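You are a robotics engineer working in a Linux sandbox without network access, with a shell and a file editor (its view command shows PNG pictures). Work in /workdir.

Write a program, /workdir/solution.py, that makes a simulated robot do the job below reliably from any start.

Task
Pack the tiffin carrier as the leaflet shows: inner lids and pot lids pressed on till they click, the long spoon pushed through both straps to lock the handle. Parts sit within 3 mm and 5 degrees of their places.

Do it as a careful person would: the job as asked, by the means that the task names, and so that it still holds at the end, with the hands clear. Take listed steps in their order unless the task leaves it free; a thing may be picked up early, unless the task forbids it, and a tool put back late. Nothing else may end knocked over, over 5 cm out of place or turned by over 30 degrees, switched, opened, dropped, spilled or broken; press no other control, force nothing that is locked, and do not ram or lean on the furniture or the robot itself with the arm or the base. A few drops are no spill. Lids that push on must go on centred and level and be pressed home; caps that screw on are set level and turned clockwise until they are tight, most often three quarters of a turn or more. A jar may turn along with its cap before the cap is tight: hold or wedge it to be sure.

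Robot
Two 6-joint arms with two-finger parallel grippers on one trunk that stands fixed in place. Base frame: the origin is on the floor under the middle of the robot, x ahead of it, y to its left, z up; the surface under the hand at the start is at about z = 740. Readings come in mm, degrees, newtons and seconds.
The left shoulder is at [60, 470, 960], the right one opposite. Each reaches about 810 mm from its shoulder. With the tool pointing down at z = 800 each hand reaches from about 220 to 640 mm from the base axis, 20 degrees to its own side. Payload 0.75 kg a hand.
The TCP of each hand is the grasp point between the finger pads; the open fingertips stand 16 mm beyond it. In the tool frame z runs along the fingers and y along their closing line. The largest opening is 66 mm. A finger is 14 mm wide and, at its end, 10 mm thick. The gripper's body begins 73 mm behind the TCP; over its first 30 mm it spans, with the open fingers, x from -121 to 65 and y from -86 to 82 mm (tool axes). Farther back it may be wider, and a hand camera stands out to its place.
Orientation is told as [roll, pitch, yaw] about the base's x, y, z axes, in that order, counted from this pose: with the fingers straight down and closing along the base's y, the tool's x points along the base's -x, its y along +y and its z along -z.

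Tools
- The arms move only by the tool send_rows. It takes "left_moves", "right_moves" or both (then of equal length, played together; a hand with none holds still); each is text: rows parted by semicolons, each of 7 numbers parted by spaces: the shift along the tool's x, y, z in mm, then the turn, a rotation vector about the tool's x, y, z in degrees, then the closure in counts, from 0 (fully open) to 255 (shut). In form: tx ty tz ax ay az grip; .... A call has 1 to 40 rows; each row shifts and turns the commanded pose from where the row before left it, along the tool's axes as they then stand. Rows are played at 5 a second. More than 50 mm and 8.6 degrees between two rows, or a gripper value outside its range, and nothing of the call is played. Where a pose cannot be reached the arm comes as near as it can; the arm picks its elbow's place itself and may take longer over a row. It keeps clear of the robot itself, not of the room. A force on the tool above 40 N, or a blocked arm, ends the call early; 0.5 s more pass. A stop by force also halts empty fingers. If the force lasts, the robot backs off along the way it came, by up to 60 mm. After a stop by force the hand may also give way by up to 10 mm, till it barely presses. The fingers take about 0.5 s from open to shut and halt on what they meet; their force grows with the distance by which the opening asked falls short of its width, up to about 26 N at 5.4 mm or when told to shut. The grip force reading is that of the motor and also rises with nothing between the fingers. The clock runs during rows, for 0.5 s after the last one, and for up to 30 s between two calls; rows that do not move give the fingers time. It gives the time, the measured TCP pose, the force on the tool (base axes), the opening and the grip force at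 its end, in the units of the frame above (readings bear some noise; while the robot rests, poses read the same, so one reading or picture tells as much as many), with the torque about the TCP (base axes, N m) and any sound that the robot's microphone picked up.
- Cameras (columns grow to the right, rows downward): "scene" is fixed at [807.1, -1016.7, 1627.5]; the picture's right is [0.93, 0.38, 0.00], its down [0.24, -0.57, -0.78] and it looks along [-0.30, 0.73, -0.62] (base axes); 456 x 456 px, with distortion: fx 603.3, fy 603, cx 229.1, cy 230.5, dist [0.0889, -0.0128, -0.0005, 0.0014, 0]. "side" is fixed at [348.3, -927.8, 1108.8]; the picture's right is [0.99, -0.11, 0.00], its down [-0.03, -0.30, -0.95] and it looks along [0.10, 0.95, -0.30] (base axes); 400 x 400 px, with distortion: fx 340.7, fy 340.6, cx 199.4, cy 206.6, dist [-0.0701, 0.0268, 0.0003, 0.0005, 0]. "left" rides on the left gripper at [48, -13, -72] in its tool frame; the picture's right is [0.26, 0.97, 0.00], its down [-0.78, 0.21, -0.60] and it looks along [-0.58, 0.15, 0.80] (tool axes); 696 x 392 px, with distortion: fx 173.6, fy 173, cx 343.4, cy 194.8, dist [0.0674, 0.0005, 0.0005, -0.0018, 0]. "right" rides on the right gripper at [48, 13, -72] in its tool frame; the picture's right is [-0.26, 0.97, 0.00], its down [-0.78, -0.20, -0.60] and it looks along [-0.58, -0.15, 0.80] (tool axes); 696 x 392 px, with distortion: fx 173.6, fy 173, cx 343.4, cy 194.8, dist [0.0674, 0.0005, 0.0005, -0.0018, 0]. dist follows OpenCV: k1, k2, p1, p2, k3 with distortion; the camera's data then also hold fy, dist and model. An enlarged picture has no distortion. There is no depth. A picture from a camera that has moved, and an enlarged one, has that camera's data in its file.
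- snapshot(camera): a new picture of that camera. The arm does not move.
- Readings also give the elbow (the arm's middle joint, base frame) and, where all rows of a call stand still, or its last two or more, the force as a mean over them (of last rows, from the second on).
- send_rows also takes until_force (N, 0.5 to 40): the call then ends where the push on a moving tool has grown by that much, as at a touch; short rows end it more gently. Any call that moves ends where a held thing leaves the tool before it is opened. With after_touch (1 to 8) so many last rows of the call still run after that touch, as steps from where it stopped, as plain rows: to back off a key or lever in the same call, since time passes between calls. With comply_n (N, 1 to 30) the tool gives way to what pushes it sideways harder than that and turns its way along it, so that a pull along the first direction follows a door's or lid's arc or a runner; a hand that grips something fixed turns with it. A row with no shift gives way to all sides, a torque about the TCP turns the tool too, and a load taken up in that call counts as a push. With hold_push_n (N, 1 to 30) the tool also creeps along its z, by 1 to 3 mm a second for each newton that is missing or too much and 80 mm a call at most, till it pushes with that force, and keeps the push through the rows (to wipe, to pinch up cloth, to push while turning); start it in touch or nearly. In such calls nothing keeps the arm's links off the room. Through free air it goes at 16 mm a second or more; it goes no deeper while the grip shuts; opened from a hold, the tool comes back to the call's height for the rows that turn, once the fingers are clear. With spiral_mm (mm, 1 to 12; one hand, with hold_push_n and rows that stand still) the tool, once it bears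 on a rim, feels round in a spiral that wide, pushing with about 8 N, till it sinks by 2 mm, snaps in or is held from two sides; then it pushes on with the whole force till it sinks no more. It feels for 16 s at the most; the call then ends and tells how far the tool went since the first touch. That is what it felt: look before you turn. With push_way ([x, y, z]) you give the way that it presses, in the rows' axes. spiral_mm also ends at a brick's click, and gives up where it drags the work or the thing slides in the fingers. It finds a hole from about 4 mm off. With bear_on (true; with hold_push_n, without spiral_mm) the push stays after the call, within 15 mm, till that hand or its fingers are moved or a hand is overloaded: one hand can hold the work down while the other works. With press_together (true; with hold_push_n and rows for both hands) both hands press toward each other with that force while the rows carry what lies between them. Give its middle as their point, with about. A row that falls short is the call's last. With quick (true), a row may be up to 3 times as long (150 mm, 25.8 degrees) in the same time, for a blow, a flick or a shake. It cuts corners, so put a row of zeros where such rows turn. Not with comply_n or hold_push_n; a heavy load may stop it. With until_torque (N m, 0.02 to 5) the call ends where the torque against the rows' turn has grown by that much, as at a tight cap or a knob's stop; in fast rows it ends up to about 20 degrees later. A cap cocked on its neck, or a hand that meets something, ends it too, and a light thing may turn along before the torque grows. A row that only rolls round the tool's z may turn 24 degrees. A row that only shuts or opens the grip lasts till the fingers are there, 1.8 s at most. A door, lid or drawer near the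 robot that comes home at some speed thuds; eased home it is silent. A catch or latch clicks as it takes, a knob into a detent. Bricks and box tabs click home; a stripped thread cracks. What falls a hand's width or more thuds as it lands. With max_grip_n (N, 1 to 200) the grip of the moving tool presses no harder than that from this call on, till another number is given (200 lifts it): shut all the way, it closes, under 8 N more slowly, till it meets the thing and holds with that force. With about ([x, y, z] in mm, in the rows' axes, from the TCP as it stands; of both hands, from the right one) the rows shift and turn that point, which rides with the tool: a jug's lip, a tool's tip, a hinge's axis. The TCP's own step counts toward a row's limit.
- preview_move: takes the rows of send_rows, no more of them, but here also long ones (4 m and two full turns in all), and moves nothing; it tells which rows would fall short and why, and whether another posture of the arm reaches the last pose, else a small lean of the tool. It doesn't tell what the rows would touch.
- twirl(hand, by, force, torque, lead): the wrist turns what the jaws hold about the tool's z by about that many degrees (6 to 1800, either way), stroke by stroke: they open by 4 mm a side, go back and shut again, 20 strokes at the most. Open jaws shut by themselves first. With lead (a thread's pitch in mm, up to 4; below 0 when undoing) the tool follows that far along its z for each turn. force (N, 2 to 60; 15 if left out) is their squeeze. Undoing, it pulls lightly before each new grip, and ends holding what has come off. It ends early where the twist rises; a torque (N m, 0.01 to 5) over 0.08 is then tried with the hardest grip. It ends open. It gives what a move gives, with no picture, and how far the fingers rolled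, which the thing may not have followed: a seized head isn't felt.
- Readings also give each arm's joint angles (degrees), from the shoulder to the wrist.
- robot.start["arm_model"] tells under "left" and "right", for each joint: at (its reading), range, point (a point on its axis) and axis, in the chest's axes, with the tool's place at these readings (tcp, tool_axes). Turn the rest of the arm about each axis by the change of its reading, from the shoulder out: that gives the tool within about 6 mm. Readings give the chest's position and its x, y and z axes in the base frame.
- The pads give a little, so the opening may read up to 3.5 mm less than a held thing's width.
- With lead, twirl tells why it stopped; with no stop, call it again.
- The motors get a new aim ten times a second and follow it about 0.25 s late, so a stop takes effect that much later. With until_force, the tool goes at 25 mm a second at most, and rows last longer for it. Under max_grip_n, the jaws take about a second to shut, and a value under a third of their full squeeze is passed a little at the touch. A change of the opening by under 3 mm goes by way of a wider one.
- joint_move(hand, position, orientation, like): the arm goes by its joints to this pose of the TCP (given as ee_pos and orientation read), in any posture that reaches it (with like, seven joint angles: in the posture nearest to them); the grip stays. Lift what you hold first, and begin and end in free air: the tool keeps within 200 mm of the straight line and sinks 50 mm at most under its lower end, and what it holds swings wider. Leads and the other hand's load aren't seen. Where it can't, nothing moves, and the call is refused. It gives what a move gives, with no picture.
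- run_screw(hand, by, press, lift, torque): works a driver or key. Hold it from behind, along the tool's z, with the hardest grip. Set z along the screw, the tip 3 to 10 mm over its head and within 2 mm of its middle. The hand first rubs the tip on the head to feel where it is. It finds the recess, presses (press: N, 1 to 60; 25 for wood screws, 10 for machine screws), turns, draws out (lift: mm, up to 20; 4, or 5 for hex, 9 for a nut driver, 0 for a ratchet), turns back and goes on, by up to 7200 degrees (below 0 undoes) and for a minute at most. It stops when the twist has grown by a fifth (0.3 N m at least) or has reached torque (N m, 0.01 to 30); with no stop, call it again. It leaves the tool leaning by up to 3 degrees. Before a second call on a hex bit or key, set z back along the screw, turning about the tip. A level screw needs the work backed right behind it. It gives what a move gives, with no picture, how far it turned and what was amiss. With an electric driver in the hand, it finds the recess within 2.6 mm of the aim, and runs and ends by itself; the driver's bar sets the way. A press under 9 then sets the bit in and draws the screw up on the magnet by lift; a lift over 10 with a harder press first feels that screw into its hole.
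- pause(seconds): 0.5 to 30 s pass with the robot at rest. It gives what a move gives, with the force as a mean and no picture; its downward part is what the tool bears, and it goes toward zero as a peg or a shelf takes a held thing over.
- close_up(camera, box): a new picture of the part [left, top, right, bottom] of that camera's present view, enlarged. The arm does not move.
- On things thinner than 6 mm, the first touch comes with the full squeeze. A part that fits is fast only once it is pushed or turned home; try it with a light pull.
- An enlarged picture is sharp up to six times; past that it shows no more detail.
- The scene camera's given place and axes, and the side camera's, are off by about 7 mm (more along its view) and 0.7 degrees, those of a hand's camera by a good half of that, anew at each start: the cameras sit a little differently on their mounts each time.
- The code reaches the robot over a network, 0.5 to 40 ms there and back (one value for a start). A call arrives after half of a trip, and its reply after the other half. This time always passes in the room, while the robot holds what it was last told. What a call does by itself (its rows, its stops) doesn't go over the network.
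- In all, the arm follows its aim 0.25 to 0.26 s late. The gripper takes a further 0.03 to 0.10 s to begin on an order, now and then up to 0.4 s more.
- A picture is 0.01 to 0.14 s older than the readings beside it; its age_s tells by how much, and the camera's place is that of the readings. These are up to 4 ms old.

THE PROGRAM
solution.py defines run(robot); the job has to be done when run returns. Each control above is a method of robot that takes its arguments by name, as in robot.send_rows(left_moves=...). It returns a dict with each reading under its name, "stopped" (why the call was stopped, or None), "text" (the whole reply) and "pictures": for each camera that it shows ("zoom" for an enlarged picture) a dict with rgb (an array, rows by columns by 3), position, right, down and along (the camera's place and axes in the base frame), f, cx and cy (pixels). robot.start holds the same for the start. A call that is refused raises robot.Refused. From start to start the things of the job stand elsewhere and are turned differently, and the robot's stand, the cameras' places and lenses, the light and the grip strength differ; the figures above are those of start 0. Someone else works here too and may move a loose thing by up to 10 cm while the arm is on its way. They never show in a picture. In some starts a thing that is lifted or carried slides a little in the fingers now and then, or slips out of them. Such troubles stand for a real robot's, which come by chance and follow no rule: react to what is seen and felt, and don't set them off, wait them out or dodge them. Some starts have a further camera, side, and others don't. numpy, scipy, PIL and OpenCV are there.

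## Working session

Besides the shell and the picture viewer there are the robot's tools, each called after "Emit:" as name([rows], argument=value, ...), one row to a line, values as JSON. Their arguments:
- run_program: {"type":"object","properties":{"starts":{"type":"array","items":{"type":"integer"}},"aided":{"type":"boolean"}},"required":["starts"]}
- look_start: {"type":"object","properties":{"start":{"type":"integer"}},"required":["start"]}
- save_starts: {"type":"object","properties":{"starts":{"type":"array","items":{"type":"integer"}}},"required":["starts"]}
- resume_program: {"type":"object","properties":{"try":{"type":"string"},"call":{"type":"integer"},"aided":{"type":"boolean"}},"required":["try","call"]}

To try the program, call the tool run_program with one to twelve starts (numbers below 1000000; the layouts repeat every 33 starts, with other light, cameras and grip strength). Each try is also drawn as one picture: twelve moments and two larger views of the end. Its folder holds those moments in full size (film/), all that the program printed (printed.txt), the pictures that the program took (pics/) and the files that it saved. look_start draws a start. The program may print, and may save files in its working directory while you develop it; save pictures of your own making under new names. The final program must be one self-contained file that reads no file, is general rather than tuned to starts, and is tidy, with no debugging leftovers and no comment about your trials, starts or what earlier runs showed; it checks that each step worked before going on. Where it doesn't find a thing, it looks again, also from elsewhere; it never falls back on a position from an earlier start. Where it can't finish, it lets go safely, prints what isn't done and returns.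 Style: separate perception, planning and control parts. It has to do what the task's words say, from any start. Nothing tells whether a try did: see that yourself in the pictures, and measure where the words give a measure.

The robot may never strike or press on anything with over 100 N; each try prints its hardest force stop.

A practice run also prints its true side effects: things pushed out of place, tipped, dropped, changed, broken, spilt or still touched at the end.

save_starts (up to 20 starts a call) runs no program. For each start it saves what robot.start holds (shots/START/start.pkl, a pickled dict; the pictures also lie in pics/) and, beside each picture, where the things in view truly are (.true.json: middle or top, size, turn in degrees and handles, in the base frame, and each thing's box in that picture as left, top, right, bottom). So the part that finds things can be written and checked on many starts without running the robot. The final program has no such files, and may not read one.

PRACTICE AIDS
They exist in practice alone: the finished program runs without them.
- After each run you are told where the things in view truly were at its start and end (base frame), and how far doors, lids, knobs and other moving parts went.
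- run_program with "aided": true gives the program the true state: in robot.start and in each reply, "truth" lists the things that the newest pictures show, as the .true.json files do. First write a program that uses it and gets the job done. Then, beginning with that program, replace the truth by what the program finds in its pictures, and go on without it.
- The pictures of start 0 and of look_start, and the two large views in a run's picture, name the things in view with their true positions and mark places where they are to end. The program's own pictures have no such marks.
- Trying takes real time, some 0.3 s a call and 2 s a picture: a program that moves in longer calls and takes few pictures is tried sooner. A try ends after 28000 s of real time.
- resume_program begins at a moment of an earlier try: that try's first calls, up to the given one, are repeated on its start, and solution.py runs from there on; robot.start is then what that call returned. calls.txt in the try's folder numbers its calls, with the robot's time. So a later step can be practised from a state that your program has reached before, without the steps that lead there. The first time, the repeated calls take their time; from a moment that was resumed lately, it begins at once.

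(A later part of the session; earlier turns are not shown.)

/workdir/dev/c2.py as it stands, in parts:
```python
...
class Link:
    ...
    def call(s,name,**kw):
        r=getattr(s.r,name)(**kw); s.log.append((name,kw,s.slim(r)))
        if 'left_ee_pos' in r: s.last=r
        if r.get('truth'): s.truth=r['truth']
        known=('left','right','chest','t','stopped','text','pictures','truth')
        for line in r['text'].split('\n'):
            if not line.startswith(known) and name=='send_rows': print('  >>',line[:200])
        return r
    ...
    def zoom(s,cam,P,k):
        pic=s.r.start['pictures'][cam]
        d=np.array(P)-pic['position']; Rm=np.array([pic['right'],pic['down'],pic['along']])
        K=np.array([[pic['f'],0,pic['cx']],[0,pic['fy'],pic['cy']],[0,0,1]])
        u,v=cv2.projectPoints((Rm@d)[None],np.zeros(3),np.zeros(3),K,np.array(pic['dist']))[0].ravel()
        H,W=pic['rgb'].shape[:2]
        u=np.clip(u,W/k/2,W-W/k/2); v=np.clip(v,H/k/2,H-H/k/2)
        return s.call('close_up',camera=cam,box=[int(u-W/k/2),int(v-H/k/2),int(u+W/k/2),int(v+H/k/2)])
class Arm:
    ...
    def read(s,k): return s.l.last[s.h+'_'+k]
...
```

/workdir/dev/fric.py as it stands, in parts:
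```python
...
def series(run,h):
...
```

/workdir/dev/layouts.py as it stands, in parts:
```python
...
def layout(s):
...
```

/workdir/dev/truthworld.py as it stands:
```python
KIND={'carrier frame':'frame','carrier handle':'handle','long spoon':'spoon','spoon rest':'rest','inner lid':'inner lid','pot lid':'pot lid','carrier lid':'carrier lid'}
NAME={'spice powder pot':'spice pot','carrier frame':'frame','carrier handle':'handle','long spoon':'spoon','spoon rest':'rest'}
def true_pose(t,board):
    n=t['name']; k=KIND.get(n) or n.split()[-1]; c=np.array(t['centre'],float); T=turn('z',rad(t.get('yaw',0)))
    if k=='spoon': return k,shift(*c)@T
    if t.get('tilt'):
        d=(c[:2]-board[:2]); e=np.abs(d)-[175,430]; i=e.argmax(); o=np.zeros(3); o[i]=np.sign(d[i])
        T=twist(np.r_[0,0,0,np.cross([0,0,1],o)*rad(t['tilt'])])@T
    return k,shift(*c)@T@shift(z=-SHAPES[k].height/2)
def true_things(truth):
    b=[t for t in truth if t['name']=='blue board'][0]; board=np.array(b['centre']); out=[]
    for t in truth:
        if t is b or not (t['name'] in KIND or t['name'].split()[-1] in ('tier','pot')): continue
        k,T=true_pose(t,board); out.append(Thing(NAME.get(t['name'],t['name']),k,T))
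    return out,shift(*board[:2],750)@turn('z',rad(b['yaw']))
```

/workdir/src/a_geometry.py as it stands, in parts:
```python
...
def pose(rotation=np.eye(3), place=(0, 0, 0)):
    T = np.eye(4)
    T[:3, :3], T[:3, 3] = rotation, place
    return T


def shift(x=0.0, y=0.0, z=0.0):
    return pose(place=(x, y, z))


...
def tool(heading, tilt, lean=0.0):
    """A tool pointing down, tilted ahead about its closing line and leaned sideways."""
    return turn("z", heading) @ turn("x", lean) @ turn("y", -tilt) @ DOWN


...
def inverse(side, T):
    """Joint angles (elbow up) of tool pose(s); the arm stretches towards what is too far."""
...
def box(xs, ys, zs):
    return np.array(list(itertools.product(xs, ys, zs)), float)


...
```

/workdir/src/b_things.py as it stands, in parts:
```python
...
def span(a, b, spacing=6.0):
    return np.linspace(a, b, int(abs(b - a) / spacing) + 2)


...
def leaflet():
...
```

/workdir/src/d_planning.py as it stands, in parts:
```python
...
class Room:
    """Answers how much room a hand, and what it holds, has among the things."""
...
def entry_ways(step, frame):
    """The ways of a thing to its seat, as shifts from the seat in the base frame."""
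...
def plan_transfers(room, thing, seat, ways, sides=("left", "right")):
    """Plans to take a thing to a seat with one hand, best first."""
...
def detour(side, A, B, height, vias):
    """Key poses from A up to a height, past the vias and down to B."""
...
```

```bash
cd /workdir && tail -5 runs/012_start0/calls.txt && python - <<'E'
import re
s=open('dev/c2.py').read()
s=s.replace("        pic=s.r.start['pictures'][cam]\n","        if not hasattr(s,'pic'): s.pic={}\n        if cam not in s.pic: s.pic[cam]=s.call('snapshot',camera=cam)['pictures'][cam]\n        pic=s.pic[cam]\n")
open('dev/c2.py','w').write(s)
s=open('dev/e7.py').read()
s=s.replace("FIRST=7","FIRST=8")
open('dev/e7.py','w').write(s)
E
cat src/a_geometry.py src/b_things.py src/d_planning.py dev/truthworld.py dev/c2.py dev/e7.py > solution.py; tail -12 runs/012_start0/printed.txt
```

```text
334 381.7 s send_rows
335 382.6 s send_rows
336 384.7 s send_rows
337 384.7 s snapshot
338 384.7 s snapshot
Traceback (most recent call last):
  File "solution.py", line 749, in run
    l.call('snapshot',camera=a.h); refresh(th,fr); th.packed=True; print('  placed',th.info,'frame',fr.place,fr.info); l.zoom('side',th.place,5)
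                                                                                                                       ~~~~~~^^^^^^^^^^^^^^^^^^^
  File "solution.py", line 641, in zoom
    pic=s.r.start['pictures'][cam]
        ~~~~~~~~~~~~~~~~~~~~~^^^^^
KeyError: 'side'
```

Emit:
resume_program(try="012_start0", call=338, aided=true)

```text
start 0: the program crashed; ended at 544 s after 121 calls; force stops 0; side effects: none; picture: runs/013_start0/film.png
truly, at the start (base frame, mm): carrier frame middle [415.0, 20.0, 875.0], turned -90.0 degrees; rice tier middle [550.0, -140.0, 777.0], turned -90.0 degrees; dal tier middle [585.0, 168.0, 777.0], turned 100.0 degrees; rasam tier middle [633.0, 373.0, 777.0], turned 9.0 degrees; empty tier middle [400.0, -140.0, 777.0], turned -90.0 degrees; spice powder pot middle [515.0, -255.0, 762.0], turned -90.0 degrees; cashew pot middle [528.0, -404.0, 762.0], turned 162.0 degrees; carrier lid middle [570.0, 20.0, 764.0], turned -90.0 degrees; carrier handle middle [335.0, -280.0, 777.0], turned -90.0 degrees; long spoon middle [312.0, 28.0, 768.0], turned -90.0 degrees; inner lid middle [400.0, 180.0, 758.0], turned -90.0 degrees; inner lid middle [430.0, 393.0, 758.0], turned -3.0 degrees; pot lid middle [377.0, -415.0, 758.0], turned -106.0 degrees; pot lid middle [425.0, -255.0, 760.0], turned -90.0 degrees; spoon rest middle [312.0, 45.0, 760.0], turned -90.0 degrees; blue board middle [460.0, 20.0, 745.0], turned -90.0 degrees
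truly, at the end (base frame, mm): carrier frame middle [421.0, 5.0, 875.0], turned -90.0 degrees; rice tier middle [421.0, 6.0, 781.0], turned -72.0 degrees; dal tier middle [420.0, 6.0, 830.0], turned 88.0 degrees; rasam tier middle [420.0, 5.0, 879.0], turned -33.0 degrees; empty tier middle [420.0, 4.0, 928.0], turned -79.0 degrees; spice powder pot middle [505.0, -257.0, 762.0], turned -90.0 degrees; carrier lid middle [421.0, 4.0, 964.0], turned -105.0 degrees; carrier handle middle [335.0, -280.0, 777.0], turned -90.0 degrees; long spoon middle [312.0, 28.0, 768.0], turned -90.0 degrees; pot lid middle [418.0, 30.0, 916.0], turned -96.0 degrees; orange t-shirt middle [388.0, 612.0, 778.0]; blue plastic basin middle [495.0, 607.0, 765.0], turned -90.0 degrees
 -13 at [0.2 3.1 0.3] F [-0.7, -1.1, 13.7]
   dz -18 at [ 0.4  3.8 -0.5] F [-0.3, -2.2, 17.1]
  >> heard: snap
   dz -24 at [ 0.8  4.3 -1. ] F [-2.2, -3.2, 20.2]
  pressed [  2. -22. 179.] tilt 1 yaw 79.0 z [179. 200.]
  placed [ -4. -31. 177.] tilt 0 yaw 79.0 z [177. 197.] frame [421.   5. 750.] [0. 0. 0.] tilt 0 yaw -90.0 z [  0. 250.]
== spice pot's lid right 45
  grasp err [ 0.2  0.8 -0.4]
  width 12.7 26.4
  w 12.7
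  w 12.7
  lifted [   5. -261.   59.] tilt 1 yaw -90.0 z [58. 79.] w 12.7 F [-0.2, -0.3, -3.4]
  in-hand offset [-1.   2.6  1. ] [-128.   25.  219.] tilt 1 yaw -105.0 z [218. 239.]
  hover [  1.  28. 198.] tilt 1 yaw -105.0 z [197. 218.] [-0.2 -1.3  0. ]
   dz 4 at [-0.1  0.4  3.1] F [-0.6, -0.1, 1.1]
   dz 1 at [0.2 0.7 0.7] F [1.2, 1.7, 2.5]
   dz -2 at [0.  1.8 0.8] F [0.8, 1.0, 4.0]
   dz -5 at [-0.1  2.3 -1.5] F [2.4, 2.6, 5.3]
   dz -9 at [-0.5  2.  -5.2] F [1.7, 0.4, 3.4]
   dz -13 at [-1.2  1.8 -9.5] F [0.4, 1.9, 3.3]
   dz -18 at [ -1.1   2.8 -13.6] F [0.0, 1.2, 5.0]
   dz -24 at [ -0.3   4.5 -15.3] F [1.6, 0.4, 11.5]
  pressed [ -1.  30. 165.] tilt 37 yaw -97.0 z [151. 199.]
  placed [ -4.  27. 165.] tilt 35 yaw -95.0 z [152. 198.] frame [421.   5. 750.] [0. 0. 0.] tilt 0 yaw -90.0 z [  0. 250.]
== carrier lid left 84
  grasp err [ 0.1 -0.4 -1.8]
  width 26.6 25.7
  w 26.6
  w 26.6
  lifted [148.  15.  63.] tilt 0 yaw -91.0 z [63. 91.] w 26.6 F [0.7, 0.1, -3.2]
  in-hand offset [-2.5 -1.9 -3.6] [-128.    2.  223.] tilt 0 yaw -105.0 z [222. 251.]
  hover [  1.   1. 217.] tilt 0 yaw -105.0 z [216. 245.] [ 0.1 -0.2  0. ]
   dz 4 at [-1.3 -1.   3.9] F [0.4, 0.5, 1.4]
   dz 1 at [-0.9 -1.2  1.5] F [1.1, 0.9, 2.0]
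   dz -2 at [-0.5 -1.4  1. ] F [-0.7, 1.2, 4.7]
   dz -5 at [ 0.2 -1.8  0.8] F [-0.1, 3.2, 10.0]
  pressed [  0.  -2. 201.] tilt 0 yaw -105.0 z [200. 229.]
  placed [  0.  -1. 200.] tilt 0 yaw -105.0 z [200. 228.] frame [421.   5. 750.] [0. 0. 0.] tilt 0 yaw -90.0 z [  0. 250.]
== handle right 121
Traceback (most recent call last):
  File "solution.py", line 723, in run
    a.go(*find_route(Room(things,fix),a.h,a.T,pre,p.grasp.open_to,fr.place)[1:],tol=3); l.call('snapshot',camera=a.h)
          ~~~~~~~~~~~~~~~~~~~~~~~~~~~~~~~~~~~~~~~~~~~~~~~~~~~~~~~~~~~~~~~~~^^^^
TypeError: 'NoneType' object is not subscriptable
```

```bash
cd /workdir && head -30 runs/013_start0/printed.txt; ls runs/013_start0/pics | head -50
```

```text
== cashew pot's lid right 4
  grasp err [0.1 0.2 0.2]
  width 13.0 26.0
  w 13.0
  w 13.0
  lifted [ -44. -432.   57.] tilt 30 yaw -107.0 z [44. 91.] w 13.0 F [-0.7, -0.1, -2.7]
  in-hand offset [-1.5 -2.3 -0.1] [-127.  -26.  222.] tilt 0 yaw 79.0 z [222. 243.]
  hover [  0. -26. 196.] tilt 0 yaw 78.0 z [196. 216.] [ 0.6 -1.2  0. ]
   dz 4 at [-1.   1.2  2.5] F [4.6, 6.1, 2.4]
   dz 1 at [-0.9  1.4  2.1] F [2.6, 3.3, 2.6]
   dz -2 at [-0.7  2.   1.3] F [2.5, 3.8, 8.7]
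   dz -5 at [-0.3  2.2  1.2] F [0.9, 0.9, 8.8]
   dz -9 at [-0.3  2.3  1.1] F [0.9, 0.2, 10.9]
   dz -13 at [0.2 3.1 0.3] F [-0.7, -1.1, 13.7]
   dz -18 at [ 0.4  3.8 -0.5] F [-0.3, -2.2, 17.1]
  >> heard: snap
   dz -24 at [ 0.8  4.3 -1. ] F [-2.2, -3.2, 20.2]
  pressed [  2. -22. 179.] tilt 1 yaw 79.0 z [179. 200.]
  placed [ -4. -31. 177.] tilt 0 yaw 79.0 z [177. 197.] frame [421.   5. 750.] [0. 0. 0.] tilt 0 yaw -90.0 z [  0. 250.]
== spice pot's lid right 45
  grasp err [ 0.2  0.8 -0.4]
  width 12.7 26.4
  w 12.7
  w 12.7
  lifted [   5. -261.   59.] tilt 1 yaw -90.0 z [58. 79.] w 12.7 F [-0.2, -0.3, -3.4]
  in-hand offset [-1.   2.6  1. ] [-128.   25.  219.] tilt 1 yaw -105.0 z [218. 239.]
  hover [  1.  28. 198.] tilt 1 yaw -105.0 z [197. 218.] [-0.2 -1.3  0. ]
   dz 4 at [-0.1  0.4  3.1] F [-0.6, -0.1, 1.1]
   dz 1 at [0.2 0.7 0.7] F [1.2, 1.7, 2.5]
   dz -2 at [0.  1.8 0.8] F [0.8, 1.0, 4.0]
376_scene.json
376_scene.png
377_scene.json
377_scene.png
382_right.json
382_right.png
393_right.json
393_right.png
397_right.json
397_right.png
398_scene.json
398_scene.png
400_right.json
400_right.png
401_scene.json
401_scene.png
413_scene.json
413_scene.png
417_right.json
417_right.png
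418_scene.json
418_scene.png
419_side.json
419_side.png
420_zoom.json
420_zoom.png
424_right.json
424_right.png
434_right.json
434_right.png
438_right.json
438_right.png
439_scene.json
439_scene.png
441_right.json
441_right.png
442_scene.json
442_scene.png
454_scene.json
454_scene.png
458_right.json
458_right.png
459_scene.json
459_scene.png
460_zoom.json
460_zoom.png
466_left.json
466_left.png
477_left.json
477_left.png
```

View /workdir/runs/013_start0/film.png

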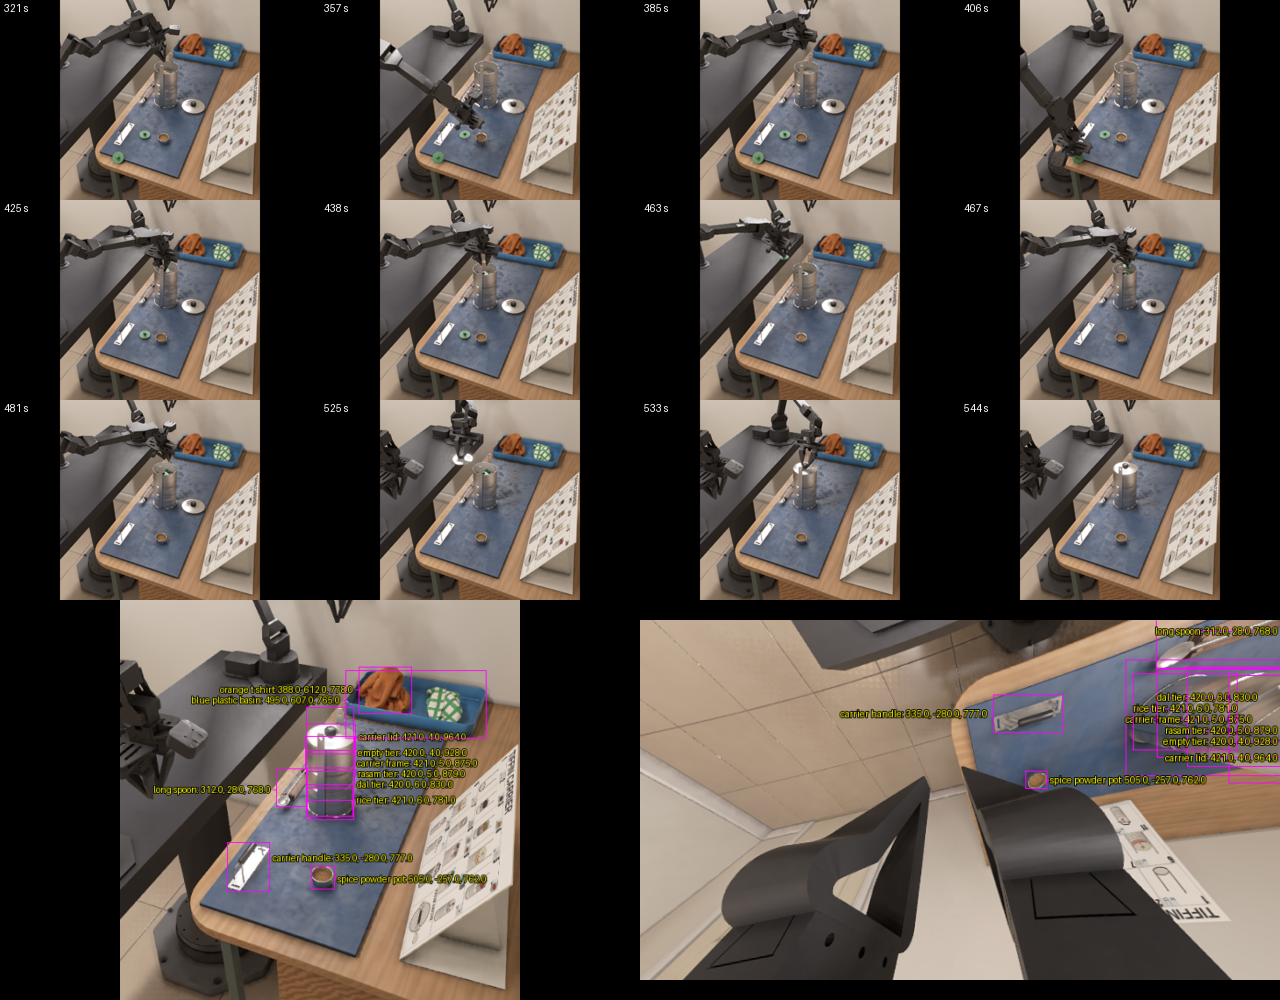

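```bash
cd /workdir && cat dev/fric.py dev/fric2.py dev/layouts.py dev/plan_test.py; tail -3 runs/013_start0/calls.txt
```

```text
import sys; sys.path.insert(0,'/workdir/dev')
from kin0 import *
np.set_printoptions(suppress=True,linewidth=200)
def jac(h,q):
    p,R=fk(h,q); J=np.zeros((6,6))
    for i in range(6):
        d=np.zeros(6); d[i]=1e-5; p2,R2=fk(h,q+d); J[:3,i]=(p2-p)/1e-5/1000; J[3:,i]=Rot.from_matrix(R2@R.T).as_rotvec()/1e-5
    return J
def series(run,h):
    log=pickle.load(open(run+'/log.pkl','rb')); r=log[0][2]
    p=np.array(r[h+'_ee_pos']);R=rpy2R(r[h+'_orientation']); out=[]; qp=ik(h,p,R)
    for n,kw,r in log[1:]:
        if h+'_moves' not in kw or n!='send_rows': continue
        for row in kw[h+'_moves'].split(';'):
            v=np.array(row.split(),float); p=p+R@v[:3]; R=R@Rot.from_rotvec(v[3:6],degrees=True).as_matrix()
            if np.abs(v[:6]).max()>0: qn=ik(h,p,R); dq=qn-qp; qp=qn
        q=ik(h,np.array(r[h+'_ee_pos']),rpy2R(r[h+'_orientation']))
        tau=jac(h,q).T@np.r_[r[h+'_force'],r[h+'_ft_torque']]
        out.append((np.degrees(qp),np.degrees(q),np.degrees(dq),tau))
    return [np.array(a) for a in zip(*out)]
if __name__=='__main__':
  for run in ('runs/006_start0','runs/006_start6','runs/006_start17'):
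    for h in('right','left'):
        qc,q,dq,tau=series(run,h); e=qc-q
        print(run,h)
        if run.endswith('t0') and h=='right':
            for a,b,c in zip(e,dq,tau): print(a.round(2),b.round(1),c.round(2))
        print(' K',[np.polyfit(e[:,i],tau[:,i],1).round(2).tolist() for i in range(6)])
        print(' band',[(np.round((np.median(e[dq[:,i]>.5,i])-np.median(e[dq[:,i]<-.5,i]))/2,2).item()) for i in range(6)])
import sys; sys.path.insert(0,'/workdir/dev')
from fric import *
def sim(log,h,x,mode):
    r=log[0][2]; pm=np.array(r[h+'_ee_pos']);Rm=rpy2R(r[h+'_orientation'])
    p=pm+x[:3]; R=Rot.from_rotvec(x[3:6],degrees=True).as_matrix()@Rm; band=np.radians(np.abs(x[6:12])); q=ik(h,pm,Rm); out=[]
    for n,kw,r in log[1:]:
        if h+'_moves' in kw and n=='send_rows':
            if mode==2: p,R=pm,Rm
            if mode==3: p=pm+(p-pm)*0; R=R
            for row in kw[h+'_moves'].split(';'):
                v=np.array(row.split(),float); p=p+R@v[:3]; R=R@Rot.from_rotvec(v[3:6],degrees=True).as_matrix()
                qc=ik(h,p,R); q=np.clip(q,qc-band,qc+band)
            pm=np.array(r[h+'_ee_pos']);Rm=rpy2R(r[h+'_orientation']); qm=ik(h,pm,Rm)
            out.append(np.degrees(qm-q)); q=qm
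    return np.array(out)
if __name__=='__main__':
  for run,hs in (('runs/004_start0',['right']),('runs/006_start0',['right','left']),('runs/006_start6',['right','left']),('runs/006_start17',['right','left'])):
    log=pickle.load(open(run+'/log.pkl','rb'))
    for h in hs:
        for mode in (1,2):
            s=least_squares(lambda x:sim(log,h,x,mode).ravel(),np.r_[np.zeros(6),np.full(6,.3)],loss='soft_l1',f_scale=.1,diff_step=1e-3,max_nfev=25)
            print(run[5:],h,mode,s.x.round(2),'rms',np.sqrt((sim(log,h,s.x,mode)**2).mean(0)).round(2))
import json,glob,numpy as np
NOM={'carrier frame':(-45,0,875),'carrier lid':(110,0,764),'long spoon':(-148,8,768),'spoon rest':(-148,25,760),'empty tier':(-60,-160,777),'rice tier':(90,-160,777),'carrier handle':(-125,-300,777),'inner lid':(-60,160,758),'pot lid':(-35,-275,760),'dal tier':(90,160,777),'rasam tier':(110,340,777),'spice powder pot':(55,-275,762),'cashew pot':(55,-355,762)}
def layout(s):
    th={}
    for f in glob.glob(f'/workdir/shots/{s}/pics/*.true.json'):
        for t in json.load(open(f))['things']: th[(t['name'],tuple(t['centre']))]=t
    T=list(th.values()); b=[t for t in T if t['name']=='blue board']
    if not b:
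        f=[t for t in T if t['name']=='carrier frame'][0]['centre']; b=[dict(name='blue board',centre=[f[0]+45,f[1],745],yaw=-90,tilt=0,guess=True)]; T+=b
    b=b[0]
    for n,o in NOM.items():
        k=(2 if n in('inner lid','pot lid') else 1)-sum(t['name']==n for t in T)
        for i in range(k): T.append(dict(name=n,centre=[b['centre'][0]+o[0],b['centre'][1]+o[1],o[2]],yaw=-90,tilt=0,guess=True))
    return T
if __name__=='__main__':
  for s in range(9,33):
    T=layout(s); g=lambda n:[t for t in T if t['name']==n]
    f=lambda n:' '.join('%d,%d'%tuple(t['centre'][:2])+('/%d'%t['yaw'] if n in('carrier handle','long spoon','carrier frame','blue board') and t['yaw']!=-90 else '')+('^%d'%t['tilt'] if t.get('tilt') and n!='long spoon' else '')+'?'*('guess' in t) for t in g(n))
    print(s,'|'.join(f(n) for n in('blue board','carrier frame','rice tier','dal tier','rasam tier','empty tier','inner lid','cashew pot','spice powder pot','pot lid','carrier lid','carrier handle','long spoon')))
import sys,time; sys.path.insert(0,'/workdir/dev')
from layouts import layout
exec(''.join(open(f).read() for f in ['src/a_geometry.py','src/b_things.py','src/d_planning.py','dev/truthworld.py']))
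def descr(side,T):
    y=T[:3,1]; h=np.arctan2(-y[0],y[1]); M=turn('z',-h)@T
    return 'h%d t%d l%d q3=%d'%(deg(h),deg(np.arcsin(M[0,2])),deg(np.arcsin(M[2,1])),deg(inverse(side,T)[2]))
for s in map(int,sys.argv[1:]):
    things,board=true_things(layout(s)); fr=[t for t in things if t.kind=='frame'][0]
    if fr.pose[:2,0]@(SHOULDER['right']-fr.place)[:2]<0: fr.pose=fr.pose@turn('z',np.pi)
    fix=box([140],span(-600,600,20),[833])
    print('layout',s,fr.place)
    for st in leaflet():
        t0=time.time()
        th=[t for t in things if not t.packed and t.kind==st.kind and (t.name==st.name or 'lid' in st.kind)][0]
        seat=fr.pose@st.seat; room=Room(things,fix,th)
        P=plan_transfers(room,th,seat,entry_ways(st,fr.pose))
        if P:
            p=P[0]; 
            if st.kind=='pot lid': pass
            print('  %-22s %s %.1f pick %s %.0f| place %s %.1f rel %s way %s  %.1fs'%(st.name,p.side[0],p.rating,descr(p.side,p.pick),room.for_hand(p.side,p.pick[None],p.grasp.open_to)[0],descr(p.side,p.place),room.for_hand(p.side,shifted(p.place[None],p.way)[0],p.grasp.free_at).min(),(p.place[:2,3]-seat[:2,3]).round(),p.way[0].round(),time.time()-t0))
        else: print('  ',st.name,'NONE')
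        th.pose=seat; th.packed=True
457 536.2 s close_up
458 538.4 s send_rows
459 544.2 s send_rows
```

```bash
cd /workdir && cat dev/fit0.py dev/rect.py dev/kin0.py
```

```text
import sys,glob,json,pickle,os
sys.path.insert(0,'/workdir/dev')
from xlib import *
from scipy.optimize import least_squares
def load(run):
    log=pickle.load(open(run+'/log.pkl','rb'))
    files=sorted(f for f in glob.glob(run+'/pics/*.png') if not os.path.basename(f).startswith('000'))
    out=[];last=log[0][2];k=0
    for n,kw,r in log[1:]:
        if 'left_ee_pos' in r: last=r
        if n in('snapshot','close_up'):
            p=dict(list(r['pictures'].values())[0]); p['rgb']=cv2.imread(files[k])[...,::-1]; p['file']=files[k]; p['cam']=kw['camera']; p['read']=last; p['truth']=r.get('truth'); k+=1
            out.append(p)
    return log,out
def campose(p):
    R=np.array([p['right'],p['down'],p['along']]).T
    u,s,v=np.linalg.svd(R); return u@v,np.array(p['position'],float)
def proj(p,Pc):
    x=Pc[:,0]/Pc[:,2];y=Pc[:,1]/Pc[:,2]
    if 'dist' in p:
        k1,k2,p1,p2,_=p['dist']; r2=x*x+y*y; g=1+k1*r2+k2*r2*r2
        x,y=x*g+2*p1*x*y+p2*(r2+2*x*x),y*g+p1*(r2+2*y*y)+2*p2*x*y
    return np.stack([p['f']*x+p['cx'],p.get('fy',p['f'])*y+p['cy']],1)
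def circle(c,r,n=48):
    a=np.arange(n)*2*np.pi/n
    return np.stack([c[0]+r*np.cos(a),c[1]+r*np.sin(a),np.full(n,c[2])],1),np.stack([-np.sin(a),np.cos(a),0*a],1)
def line(a,b,n):
    a=np.array(a,float);b=np.array(b,float);t=(np.arange(n)+.5)/n
    return a+t[:,None]*(b-a),np.tile((b-a)/np.linalg.norm(b-a),(n,1))
def scene(truth):
    C=[]
    for t in truth:
        c=np.array(t['centre']);n=t['name']
        if t.get('tilt',0): continue
        if 'tier' in n: C.append(circle(c+[0,0,26],57.6)+(1,))
        if n=='inner lid': C.append(circle(c+[0,0,-6],53.5)+(0,))
        if n=='carrier lid': C.append(circle(c+[0,0,-4],58)+(0,))
        if n=='pot lid': C.append(circle(c+[0,0,-2],24.5,24)+(0,))
        if n.endswith(' pot'): C.append(circle(c+[0,0,12],23.6,24)+(1,))
        if n=='blue board':
            q=[c+[sx*175,sy*430,5] for sx,sy in((1,1),(1,-1),(-1,-1),(-1,1))]
            for i in range(4): C.append(line(q[i],q[(i+1)%4],90 if i%2==0 else 40)+(0,))
    return np.vstack([c[0] for c in C]),np.vstack([c[1] for c in C]),np.concatenate([np.full(len(c[0]),c[2]) for c in C])
def sample(img,uv):
    return cv2.remap(img,uv[...,0].astype(np.float32),uv[...,1].astype(np.float32),cv2.INTER_LINEAR,borderMode=cv2.BORDER_REPLICATE)
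def fmask(p):
    m=np.zeros(p['rgb'].shape[:2],np.uint8)
    if p['cam'] in('left','right') and 'dist' in p:
        poly=np.array([[329,158],[405,190],[440,260],[492,392],[105,392],[145,310],[160,250],[225,225]])
        if p['cam']=='left': poly[:,0]=687-poly[:,0]
        cv2.fillPoly(m,[poly],1)
    return m
def fit(p,truth,R=None,t=None,coarse=True):
    if R is None: R,t=campose(p)
    P,Tn,kind=scene(truth)
    lab=cv2.cvtColor(np.ascontiguousarray(p['rgb']).astype(np.float32)/255,cv2.COLOR_RGB2Lab)
    H,W=lab.shape[:2]; m=fmask(p)
    def pr(R,t):
        Pc=(P-t)@R; ok=Pc[:,2]>20; Pc[~ok,2]=20
        uv=proj(p,Pc); d=proj(p,Pc+.1*Tn@R)-uv; d/=np.linalg.norm(d,axis=1)[:,None]+1e-9
        ok&=(uv[:,0]>4)&(uv[:,0]<W-5)&(uv[:,1]>4)&(uv[:,1]<H-5)&(np.hypot(Pc[:,0],Pc[:,1])<2.2*Pc[:,2])
        ok[ok]&=m[uv[ok,1].astype(int),uv[ok,0].astype(int)]==0
        return uv,np.stack([-d[:,1],d[:,0]],1),ok
    if coarse:
        g=cv2.GaussianBlur(lab,(0,0),1.0); gx=cv2.Sobel(g,-1,1,0)/8; gy=cv2.Sobel(g,-1,0,1)/8
        J=np.stack([(gx*gx).sum(2),(gx*gy).sum(2),(gy*gy).sum(2)],2); tr=J[...,0]+J[...,2]
        O=np.stack([J[...,0]-J[...,2],2*J[...,1]],2)/(tr[...,None]+4); O=cv2.GaussianBlur(O,(0,0),2.5)
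        best=(-1e9,None)
        for w in np.stack(np.meshgrid(*[np.arange(-7,7.1,1.4)]*3),-1).reshape(-1,3):
            Rw=Rot.from_rotvec(np.radians(w)).as_matrix()@R
            uv,n,ok=pr(Rw,t); o=sample(O,uv[ok][None])[0]; n=n[ok]
            s=(o[:,0]*(n[:,0]**2-n[:,1]**2)+o[:,1]*2*n[:,0]*n[:,1]).sum()
            if s>best[0]: best=(s,Rw)
        R=best[1]
    g=cv2.GaussianBlur(lab,(0,0),.6)
    for w in (9,7,5,4,3,2,2):
        uv,n,ok=pr(R,t); s=np.arange(-w-1,w+1.01,.25)
        prof=sample(g,uv[ok][:,None]+s[None,:,None]*n[ok][:,None])
        e=np.linalg.norm(prof[:,8:]-prof[:,:-8],axis=2); rid=np.maximum(0,2*prof[:,4:-4,0]-prof[:,8:,0]-prof[:,:-8,0])*2
        e=np.where(kind[ok][:,None]==1,rid,e); ss=s[4:-4]
        k=(e*np.exp(-.5*(ss/w)**2)).argmax(1); good=(e[np.arange(len(k)),k]>4)&(k>0)&(k<len(ss)-1)
        tgt=(uv[ok]+ss[k][:,None]*n[ok])[good]; nn=n[ok][good]; PP=P[ok][good]
        def res(x): return ((proj(p,(PP-t-x[3:])@(Rot.from_rotvec(x[:3]/200).as_matrix()@R))-tgt)*nn).sum(1)
        r=least_squares(res,np.zeros(6),loss='cauchy',f_scale=w/5)
        R=Rot.from_rotvec(r.x[:3]/200).as_matrix()@R; t=t+r.x[3:]
    uv,n,ok=pr(R,t)
    return R,t,(np.abs(r.fun)<.7).sum()/ok.sum(),ok.sum(),uv[ok]
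if __name__=='__main__':
    out=[]
    for run in sys.argv[1:]:
        log,pics=load(run); truth=log[0][2]['truth']
        for p in pics:
            if 'dist' not in p or p['read'][p['cam']+'_grip_width']>1 or p['read'][p['cam']+'_ee_pos'][2]>1085: continue
            h=p['cam'];Rr,tr=campose(p)
            R,t,q,n,uv=fit(p,truth)
            tcp=np.array(p['read'][h+'_ee_pos']); dR=R@Rr.T; dt=dR@(tcp-tr)+t-tcp
            w=Rot.from_matrix(dR).as_rotvec(degrees=True); Rt=rpy2R(p['read'][h+'_orientation'])
            print(os.path.basename(p['file']),'q%.2f'%q,n,'w',w.round(1),'wtool',(Rt.T@w).round(1),'dtcp',dt.round(1),'tool',(Rt.T@dt).round(1),np.delete(p['read'][h+'_joint angles'],2).round().astype(int))
            out.append((run,h,q,n,R,t,Rr,tr,p['read']))
    pickle.dump(out,open('dev/calib.pkl','wb'))
import sys; sys.path.insert(0,'/workdir/dev')
from kin0 import *
TH={'left':([1,-.4,-.3,-2.9,-1.1,-.9],[0,.7,0],[2.2,.1,-4.1],[-7.4,3.7,-3.8]),'right':([.1,.5,-.1,-.8,.3,-3.2],[-.4,-.4,-.1],[1.9,6.4,-2.7],[-1,-.6,.7])}
MO={'left':np.array([48,-13,-72.]),'right':np.array([48,13,-72.])}
def truecam(p):
    R,t=campose(p); h=p['cam']
    if h not in TH: return R,t
    Rt=rpy2R(p['read'][h+'_orientation']); Rc=Rt.T@R; q=ik(h,t-Rt@MO[h],Rt); dq,w,dt,b=TH[h]
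    p2,R2=fk(h,q+np.radians(dq))
    return R2@Rot.from_rotvec(w,degrees=True).as_matrix()@Rc,p2+R2@(MO[h]+dt)+b
def plane(p,O,U,V,ur,vr,s,cam=None,step=5,curves=()):
    R,t=cam or truecam(p); O,U,V=map(np.array,(O,U,V))
    u,v=np.meshgrid(np.arange(ur[0],ur[1],1/s),np.arange(vr[1],vr[0],-1/s))
    uv=proj(p,(O+u.reshape(-1,1)*U+v.reshape(-1,1)*V-t)@R).reshape(*u.shape,2).astype(np.float32)
    im=cv2.remap(np.ascontiguousarray(p['rgb'][...,::-1]),uv[...,0],uv[...,1],cv2.INTER_CUBIC); im=(255*(im/255.)**.7).astype(np.uint8)
    for a in np.arange(np.ceil(ur[0]/step)*step,ur[1],step):
        for b in np.arange(np.ceil(vr[0]/step)*step,vr[1],step):
            cv2.circle(im,(int(round((a-ur[0])*s)),int(round((vr[1]-b)*s))),1,(0,255,255) if a%(2*step)==0 and b%(2*step)==0 else (0,160,160),-1)
        if a%(2*step)==0: cv2.putText(im,'%d'%a,(int((a-ur[0])*s)-8,12),0,.4,(0,0,255),1)
    for b in np.arange(np.ceil(vr[0]/step/2)*step*2,vr[1],step*2): cv2.putText(im,'%d'%b,(0,int((vr[1]-b)*s)+4),0,.4,(0,0,255),1)
    N=np.cross(U,V)
    for P in curves:
        d=P-t; X=t+d*(((O-t)@N)/(d@N))[:,None]-O
        for x in X: cv2.circle(im,(int(round((x@U-ur[0])*s)),int(round((vr[1]-x@V)*s))),1,(0,0,255),-1)
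    return im
def profile(p,C,ur,vr,s,circles=(),cam=None):
    R,t=cam or truecam(p); C=np.array(C,float); d=C-t; d[2]=0; D=np.linalg.norm(d); d/=D
    print('dist %.0f height %.0f'%(D,t[2]-C[2]))
    return plane(p,C,[d[1],-d[0],0],[0,0,1],ur,vr,s,(R,t),curves=[circle(C+[0,0,z],r,int(20+r))[0] for r,z in circles])
def stack(rows,out='/tmp/m.png'):
    R=[]
    for r in rows:
        h=max(i.shape[0] for i in r); R.append(np.hstack([np.pad(i,((0,h-i.shape[0]+3),(0,3),(0,0))) for i in r]))
    w=max(i.shape[1] for i in R); cv2.imwrite(out,np.vstack([np.pad(i,((0,0),(0,w-i.shape[1]),(0,0))) for i in R]))
import sys; sys.path.insert(0,'/workdir/dev')
from fit0 import *
L1=np.hypot(300,60); OFF=np.arctan2(60,300); L2=300.; L3=200.
def Rx(a): c,s=np.cos(a),np.sin(a); return np.array([[1,0,0],[0,c,-s],[0,s,c]])
def Ry(a): c,s=np.cos(a),np.sin(a); return np.array([[c,0,s],[0,1,0],[-s,0,c]])
def Rz(a): c,s=np.cos(a),np.sin(a); return np.array([[c,-s,0],[s,c,0],[0,0,1]])
SH={'left':np.array([60,470,960.]),'right':np.array([60,-470,960.])}
def fk(h,q):
    A=Rz(q[0]); e=SH[h]+A@Ry(q[1]+OFF)@[0,0,L1]; B=A@Ry(q[1]+q[2]); w=e+B@[0,0,L2]
    R=B@Rz(q[3])@Ry(q[4])@Rz(q[5]); return w+R@[0,0,L3],R
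def ik(h,p,R):
    w=p-R[:,2]*L3-SH[h]; q0=np.arctan2(w[1],w[0]); r=np.hypot(w[0],w[1]); d=np.linalg.norm(w)
    a=np.arccos(np.clip((L1*L1+d*d-L2*L2)/(2*L1*d),-1,1)); b=np.arccos(np.clip((d*d-L1*L1-L2*L2)/(2*L1*L2),-1,1))
    q1=np.arctan2(r,w[2])-a-OFF; q2=b+OFF
    M=(Rz(q0)@Ry(q1+q2)).T@R
    return np.array([q0,q1,q2,np.arctan2(M[1,2],M[0,2]),np.arccos(M[2,2]),np.arctan2(M[2,1],-M[2,0])])
if __name__=='__main__':
    D=pickle.load(open('dev/calib.pkl','rb'))
    for d in D[:26:3]:
        h=d[1]; r=d[8]; q=ik(h,np.array(r[h+'_ee_pos']),rpy2R(r[h+'_orientation']))
        print(h,np.degrees(q).round(2),np.delete(r[h+'_joint angles'],2), (rpy2R(r[h+'_orientation']).T@(d[7]-r[h+'_ee_pos'])).round(2))
    for run in sorted(set(d[0] for d in D)):
        for h in('left','right'):
            S=[d for d in D if d[0]==run and d[1]==h and d[2]>.5]
            def res(x,pri=True):
                o=[]
                for d in S:
                    r=d[8]; p=np.array(r[h+'_ee_pos']);R=rpy2R(r[h+'_orientation']); q=ik(h,p,R)
                    Rc=R.T@d[6]; tc=R.T@(d[7]-p)
                    p2,R2=fk(h,q+np.radians(x[:6]))
                    Rm=R2@Rot.from_rotvec(x[6:9],degrees=True).as_matrix()@Rc; tm=p2+R2@(tc+x[9:12])+x[12:15]
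                    o.append(np.r_[Rot.from_matrix(d[4]@Rm.T).as_rotvec(degrees=True)*4,d[5]-tm])
                if not pri: return np.array(o)/[4,4,4,1,1,1]
                return np.r_[np.ravel(o),x/np.array([3]*6+[.4]*3+[3]*3+[PB]*3)]
            for PB in (.01,10):
                x=least_squares(res,np.zeros(15)).x
                print(run[-7:],h,x[:6].round(1),x[6:9].round(1),x[9:12].round(1),x[12:].round(1),'rms',np.sqrt((res(x,False)**2).mean(0)).round(2))
```

```bash
cd /workdir && cat > dev/stiff.py <<'E'
import sys; sys.path.insert(0,'/workdir/dev')
from fric import *
for run in ('runs/006_start0','runs/006_start6','runs/006_start17','runs/011_start0','runs/011_start6','runs/011_start17'):
    for h in('right','left'):
        try: qc,q,dq,tau=series(run,h)
        except Exception as e: continue
        e=qc-q; de=np.diff(e,axis=0); dt=np.diff(tau,axis=0)
        print(run[5:],h,len(e),' K Nm/deg',np.round([(de[:,i]@dt[:,i])/(de[:,i]@de[:,i]) for i in range(6)],2),'corr',np.round([np.corrcoef(de[:,i],dt[:,i])[0,1] for i in range(6)],2),'sd tau',tau.std(0).round(2))
qc,q,dq,tau=series('runs/013_start0','right'); e=qc-q
for i in range(18,34): print(i,(e[i]).round(2),tau[i].round(2))
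E
python dev/stiff.py
```

```text
006_start0 right 25  K Nm/deg [-0.58  0.02 -2.44 -0.17  0.37 -0.01] corr [-0.26  0.05 -0.79 -0.29  0.2  -0.09] sd tau [0.33 0.22 0.97 0.14 0.61 0.03]
006_start0 left 22  K Nm/deg [-0.22 -0.28 -1.24  0.03  0.2  -0.02] corr [-0.13 -0.51 -0.76  0.09  0.16 -0.5 ] sd tau [0.25 0.3  0.79 0.12 0.49 0.02]
006_start6 right 15  K Nm/deg [ 0.42  0.33 -2.11  0.12  0.41  0.03] corr [ 0.14  0.47 -0.64  0.2   0.15  0.19] sd tau [0.32 0.38 1.12 0.12 0.82 0.03]
006_start6 left 15  K Nm/deg [-1.42 -0.22 -1.92  0.15  0.25 -0.01] corr [-0.54 -0.38 -0.81  0.24  0.11 -0.06] sd tau [0.38 0.41 1.04 0.12 0.65 0.02]
006_start17 right 15  K Nm/deg [-0.49  0.15 -1.95 -0.07 -0.02  0.05] corr [-0.21  0.34 -0.74 -0.1  -0.01  0.52] sd tau [0.43 0.36 1.2  0.15 0.81 0.03]
006_start17 left 15  K Nm/deg [-0.55 -0.16 -1.98 -0.19 -0.09 -0.  ] corr [-0.55 -0.34 -0.84 -0.41 -0.07 -0.01] sd tau [0.2  0.31 1.04 0.11 0.61 0.02]
011_start0 right 289  K Nm/deg [-0.21  0.12 -0.44  0.02  0.22 -0.01] corr [-0.11  0.16 -0.41  0.04  0.15 -0.1 ] sd tau [0.25 0.57 1.12 0.09 0.86 0.02]
011_start0 left 1  K Nm/deg [nan nan nan nan nan nan] corr [nan nan nan nan nan nan] sd tau [0. 0. 0. 0. 0. 0.]
011_start6 right 289  K Nm/deg [-0.04  0.14 -0.42  0.03  0.48 -0.01] corr [-0.03  0.23 -0.51  0.08  0.43 -0.18] sd tau [0.24 0.52 1.04 0.08 0.79 0.03]
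011_start6 left 1  K Nm/deg [nan nan nan nan nan nan] corr [nan nan nan nan nan nan] sd tau [0. 0. 0. 0. 0. 0.]
011_start17 right 289  K Nm/deg [-0.24  0.04 -0.72  0.04  0.49  0.  ] corr [-0.14  0.05 -0.5   0.07  0.24  0.02] sd tau [0.25 0.53 1.06 0.08 0.81 0.02]
011_start17 left 1  K Nm/deg [nan nan nan nan nan nan] corr [nan nan nan nan nan nan] sd tau [0. 0. 0. 0. 0. 0.]
18 [ 0.24 -1.88  1.04 -0.34 -0.21 -0.2 ] [-0.72 -0.47 -2.13 -0.   -1.81  0.  ]
19 [ 0.02 -1.3   0.96  0.03  0.04 -0.54] [ 0.13 -1.27 -2.28  0.32 -1.46  0.01]
20 [-0.02 -0.75  1.13  0.19 -0.07 -0.69] [ 0.03 -1.43 -1.7   0.14 -0.86 -0.02]
21 [-0.03 -0.41  1.33  0.18 -0.14 -0.75] [ 0.22 -4.84 -3.79  0.38 -1.1   0.01]
22 [-0.02  0.02  1.32  0.19 -0.02 -0.7 ] [-0.16 -4.94 -3.22  0.2  -0.57  0.05]
23 [ 0.02  0.19  1.88  0.13 -0.65 -0.61] [-0.38 -6.12 -3.82  0.24 -0.55  0.02]
24 [ 0.01  0.28  2.34  0.14 -0.91 -0.84] [-0.19 -7.75 -4.39  0.37 -0.32  0.07]
25 [ 0.06  0.71  2.25 -0.14 -0.68 -0.75] [-0.74 -9.68 -5.46  0.39 -0.39  0.07]
26 [ 0.06  1.06  2.62 -0.11 -0.99 -1.02] [ -0.22 -11.39  -6.07   0.65  -0.08   0.06]
27 [-0.07 -1.39  0.09  0.16 -0.47 -0.35] [ 0.44  5.85  4.95 -0.32  1.66  0.02]
28 [-0.   -1.35  1.4   0.15 -0.78 -0.42] [ 0.42  0.96  1.47 -0.07  0.87  0.  ]
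29 [-0.07 -0.12  0.19  0.05  0.17 -0.02] [0.58 0.9  1.8  0.04 1.35 0.01]
30 [ 0.05 -1.66  0.93  0.44 -0.06 -0.12] [-0.08  0.03 -1.47  0.13 -1.07  0.01]
31 [-0.24 -0.25  0.77 -0.76 -0.27  0.25] [ 0.18 -0.77 -0.78  0.24  0.01 -0.01]
32 [-0.26 -0.28 -0.45 -1.3   0.04  0.46] [ 0.33  0.32  0.97 -0.11  0.53  0.02]
33 [-0.01  0.19 -0.52 -1.29 -0.22  0.4 ] [ 0.15 -0.12  1.04 -0.23  0.59 -0.01]/workdir/dev/stiff.py:8: RuntimeWarning: invalid value encountered in scalar divide
  print(run[5:],h,len(e),' K Nm/deg',np.round([(de[:,i]@dt[:,i])/(de[:,i]@de[:,i]) for i in range(6)],2),'corr',np.round([np.corrcoef(de[:,i],dt[:,i])[0,1] for i in range(6)],2),'sd tau',tau.std(0).round(2))
numpy/lib/_function_base_impl.py:571: RuntimeWarning: Mean of empty slice.
  avg = a.mean(axis, **keepdims_kw)
numpy/_core/_methods.py:136: RuntimeWarning: invalid value encountered in divide
  ret = um.true_divide(
numpy/lib/_function_base_impl.py:3057: RuntimeWarning: Degrees of freedom <= 0 for slice
  c = cov(x, y, rowvar, dtype=dtype)
numpy/lib/_function_base_impl.py:2914: RuntimeWarning: divide by zero encountered in divide
  c *= np.true_divide(1, fact)
numpy/lib/_function_base_impl.py:2914: RuntimeWarning: invalid value encountered in multiply
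  c *= np.true_divide(1, fact)
```

```bash
cd /workdir && cat > /tmp/t.py <<'E'
import sys,time; sys.path.insert(0,'/workdir/dev')
from layouts import layout
exec(''.join(open(f).read() for f in ['src/a_geometry.py','src/b_things.py','src/d_planning.py','dev/truthworld.py']))
np.set_printoptions(precision=1,suppress=True,linewidth=200)
things,board=true_things(layout(0)); fr=[t for t in things if t.kind=='frame'][0]; fix=box([140],span(-600,600,20),[833])
for st in leaflet():
    th=[t for t in things if not t.packed and t.kind==st.kind and (t.name==st.name or 'lid' in st.kind)][0]
    seat=fr.pose@st.seat
    if st.kind in('handle','spoon'):
        room=Room(things,fix,th)
        P=plan_transfers(room,th,seat,entry_ways(st,fr.pose))
        for p in P[:4]: print(st.name,p.side,p.rating,deg(inverse(p.side,p.pick)),deg(inverse(p.side,p.place)))
        p=P[0]; A=shift(280,-450,1080)@tool(0,0); B=p.pick@shift(z=-70); print(deg(inverse('right',A)))
        keys=detour(p.side,A,B,1080,[]); print(deg(inverse(p.side,np.array(keys))))
    th.pose=seat; th.packed=True
E
python /tmp/t.py
```

```text
handle right 26.70574439908688 [ 38.8  40.8  90.3  -6.8  89.8 123.2] [ 55.5  22.8  73.7  -6.3  42.4 -39.6]
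handle right 26.454396089003232 [ 45.6  38.8  95.  -18.   85.4 138. ] [ 48.7  24.2  71.9  22.3  46.5 -56.8]
handle right 26.39638864751708 [   6.7   23.7  136.6   80.    50.6 -154.2] [ 43.1  26.9  71.3  44.9  52.4 -65.8]
handle right 26.296512879694397 [  11.8   18.7  136.1   71.7   41.5 -140.9] [ 45.2  30.5  60.5  30.9  62.  -52.9]
[  5.2 -26.1 111.5   0.   94.6   5.2]
[[  5.2 -26.1 111.5   0.   94.6   5.2]
 [  5.2 -26.1 111.5   0.   94.6   5.2]
 [ 18.8 -23.2 109.6  -6.8  92.6  32. ]
 [ 29.7 -16.2 104.4 -13.3  95.5  56.1]
 [ 36.4  -6.1  95.6 -16.9 102.6  75.4]
 [ 39.6   5.8  83.3 -17.5 112.7  90.5]
 [ 40.4  18.9  67.1 -15.3 125.4 103.2]
 [ 39.7  30.8  51.   -9.4 138.9 116.7]
 [ 39.7  42.4  75.   -6.4 103.6 122.3]]
spoon right 28.868154506227324 [ 51.5  33.2 107.4  51.5  23.4 -83.6] [ 39.   20.6  80.   26.1  62.  -59.9]
spoon right 27.829679870122714 [ 54.2  34.4 100.7  23.1  30.6 -54.3] [ 42.   24.5  71.   15.5  71.5 -51.3]
spoon right 27.20161509083235 [  48.8   33.8  112.7   87.3   25.1 -120.9] [ 36.   18.1  87.9  39.4  55.  -71.8]
spoon right 26.24486060723249 [  46.1   36.2  116.4  110.1   34.4 -145.6] [ 33.2  17.1  94.6  55.4  51.2 -86.8]
[  5.2 -26.1 111.5   0.   94.6   5.2]
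[[  5.2 -26.1 111.5   0.   94.6   5.2]
 [  5.2 -26.1 111.5   0.   94.6   5.2]
 [ 20.  -25.9 111.5  -0.4  89.5   5. ]
 [ 31.6 -23.4 110.   -0.3  83.4   1.6]
 [ 39.5 -19.1 107.2   1.5  77.   -5.6]
 [ 44.3 -13.3 102.9   5.6  71.2 -16.6]
 [ 46.9  -5.9  96.5  12.5  67.5 -30.7]
 [ 48.2   3.5  87.   21.1  67.7 -46.1]
 [ 48.2  21.3 113.4  43.2  29.1 -77.1]]
```

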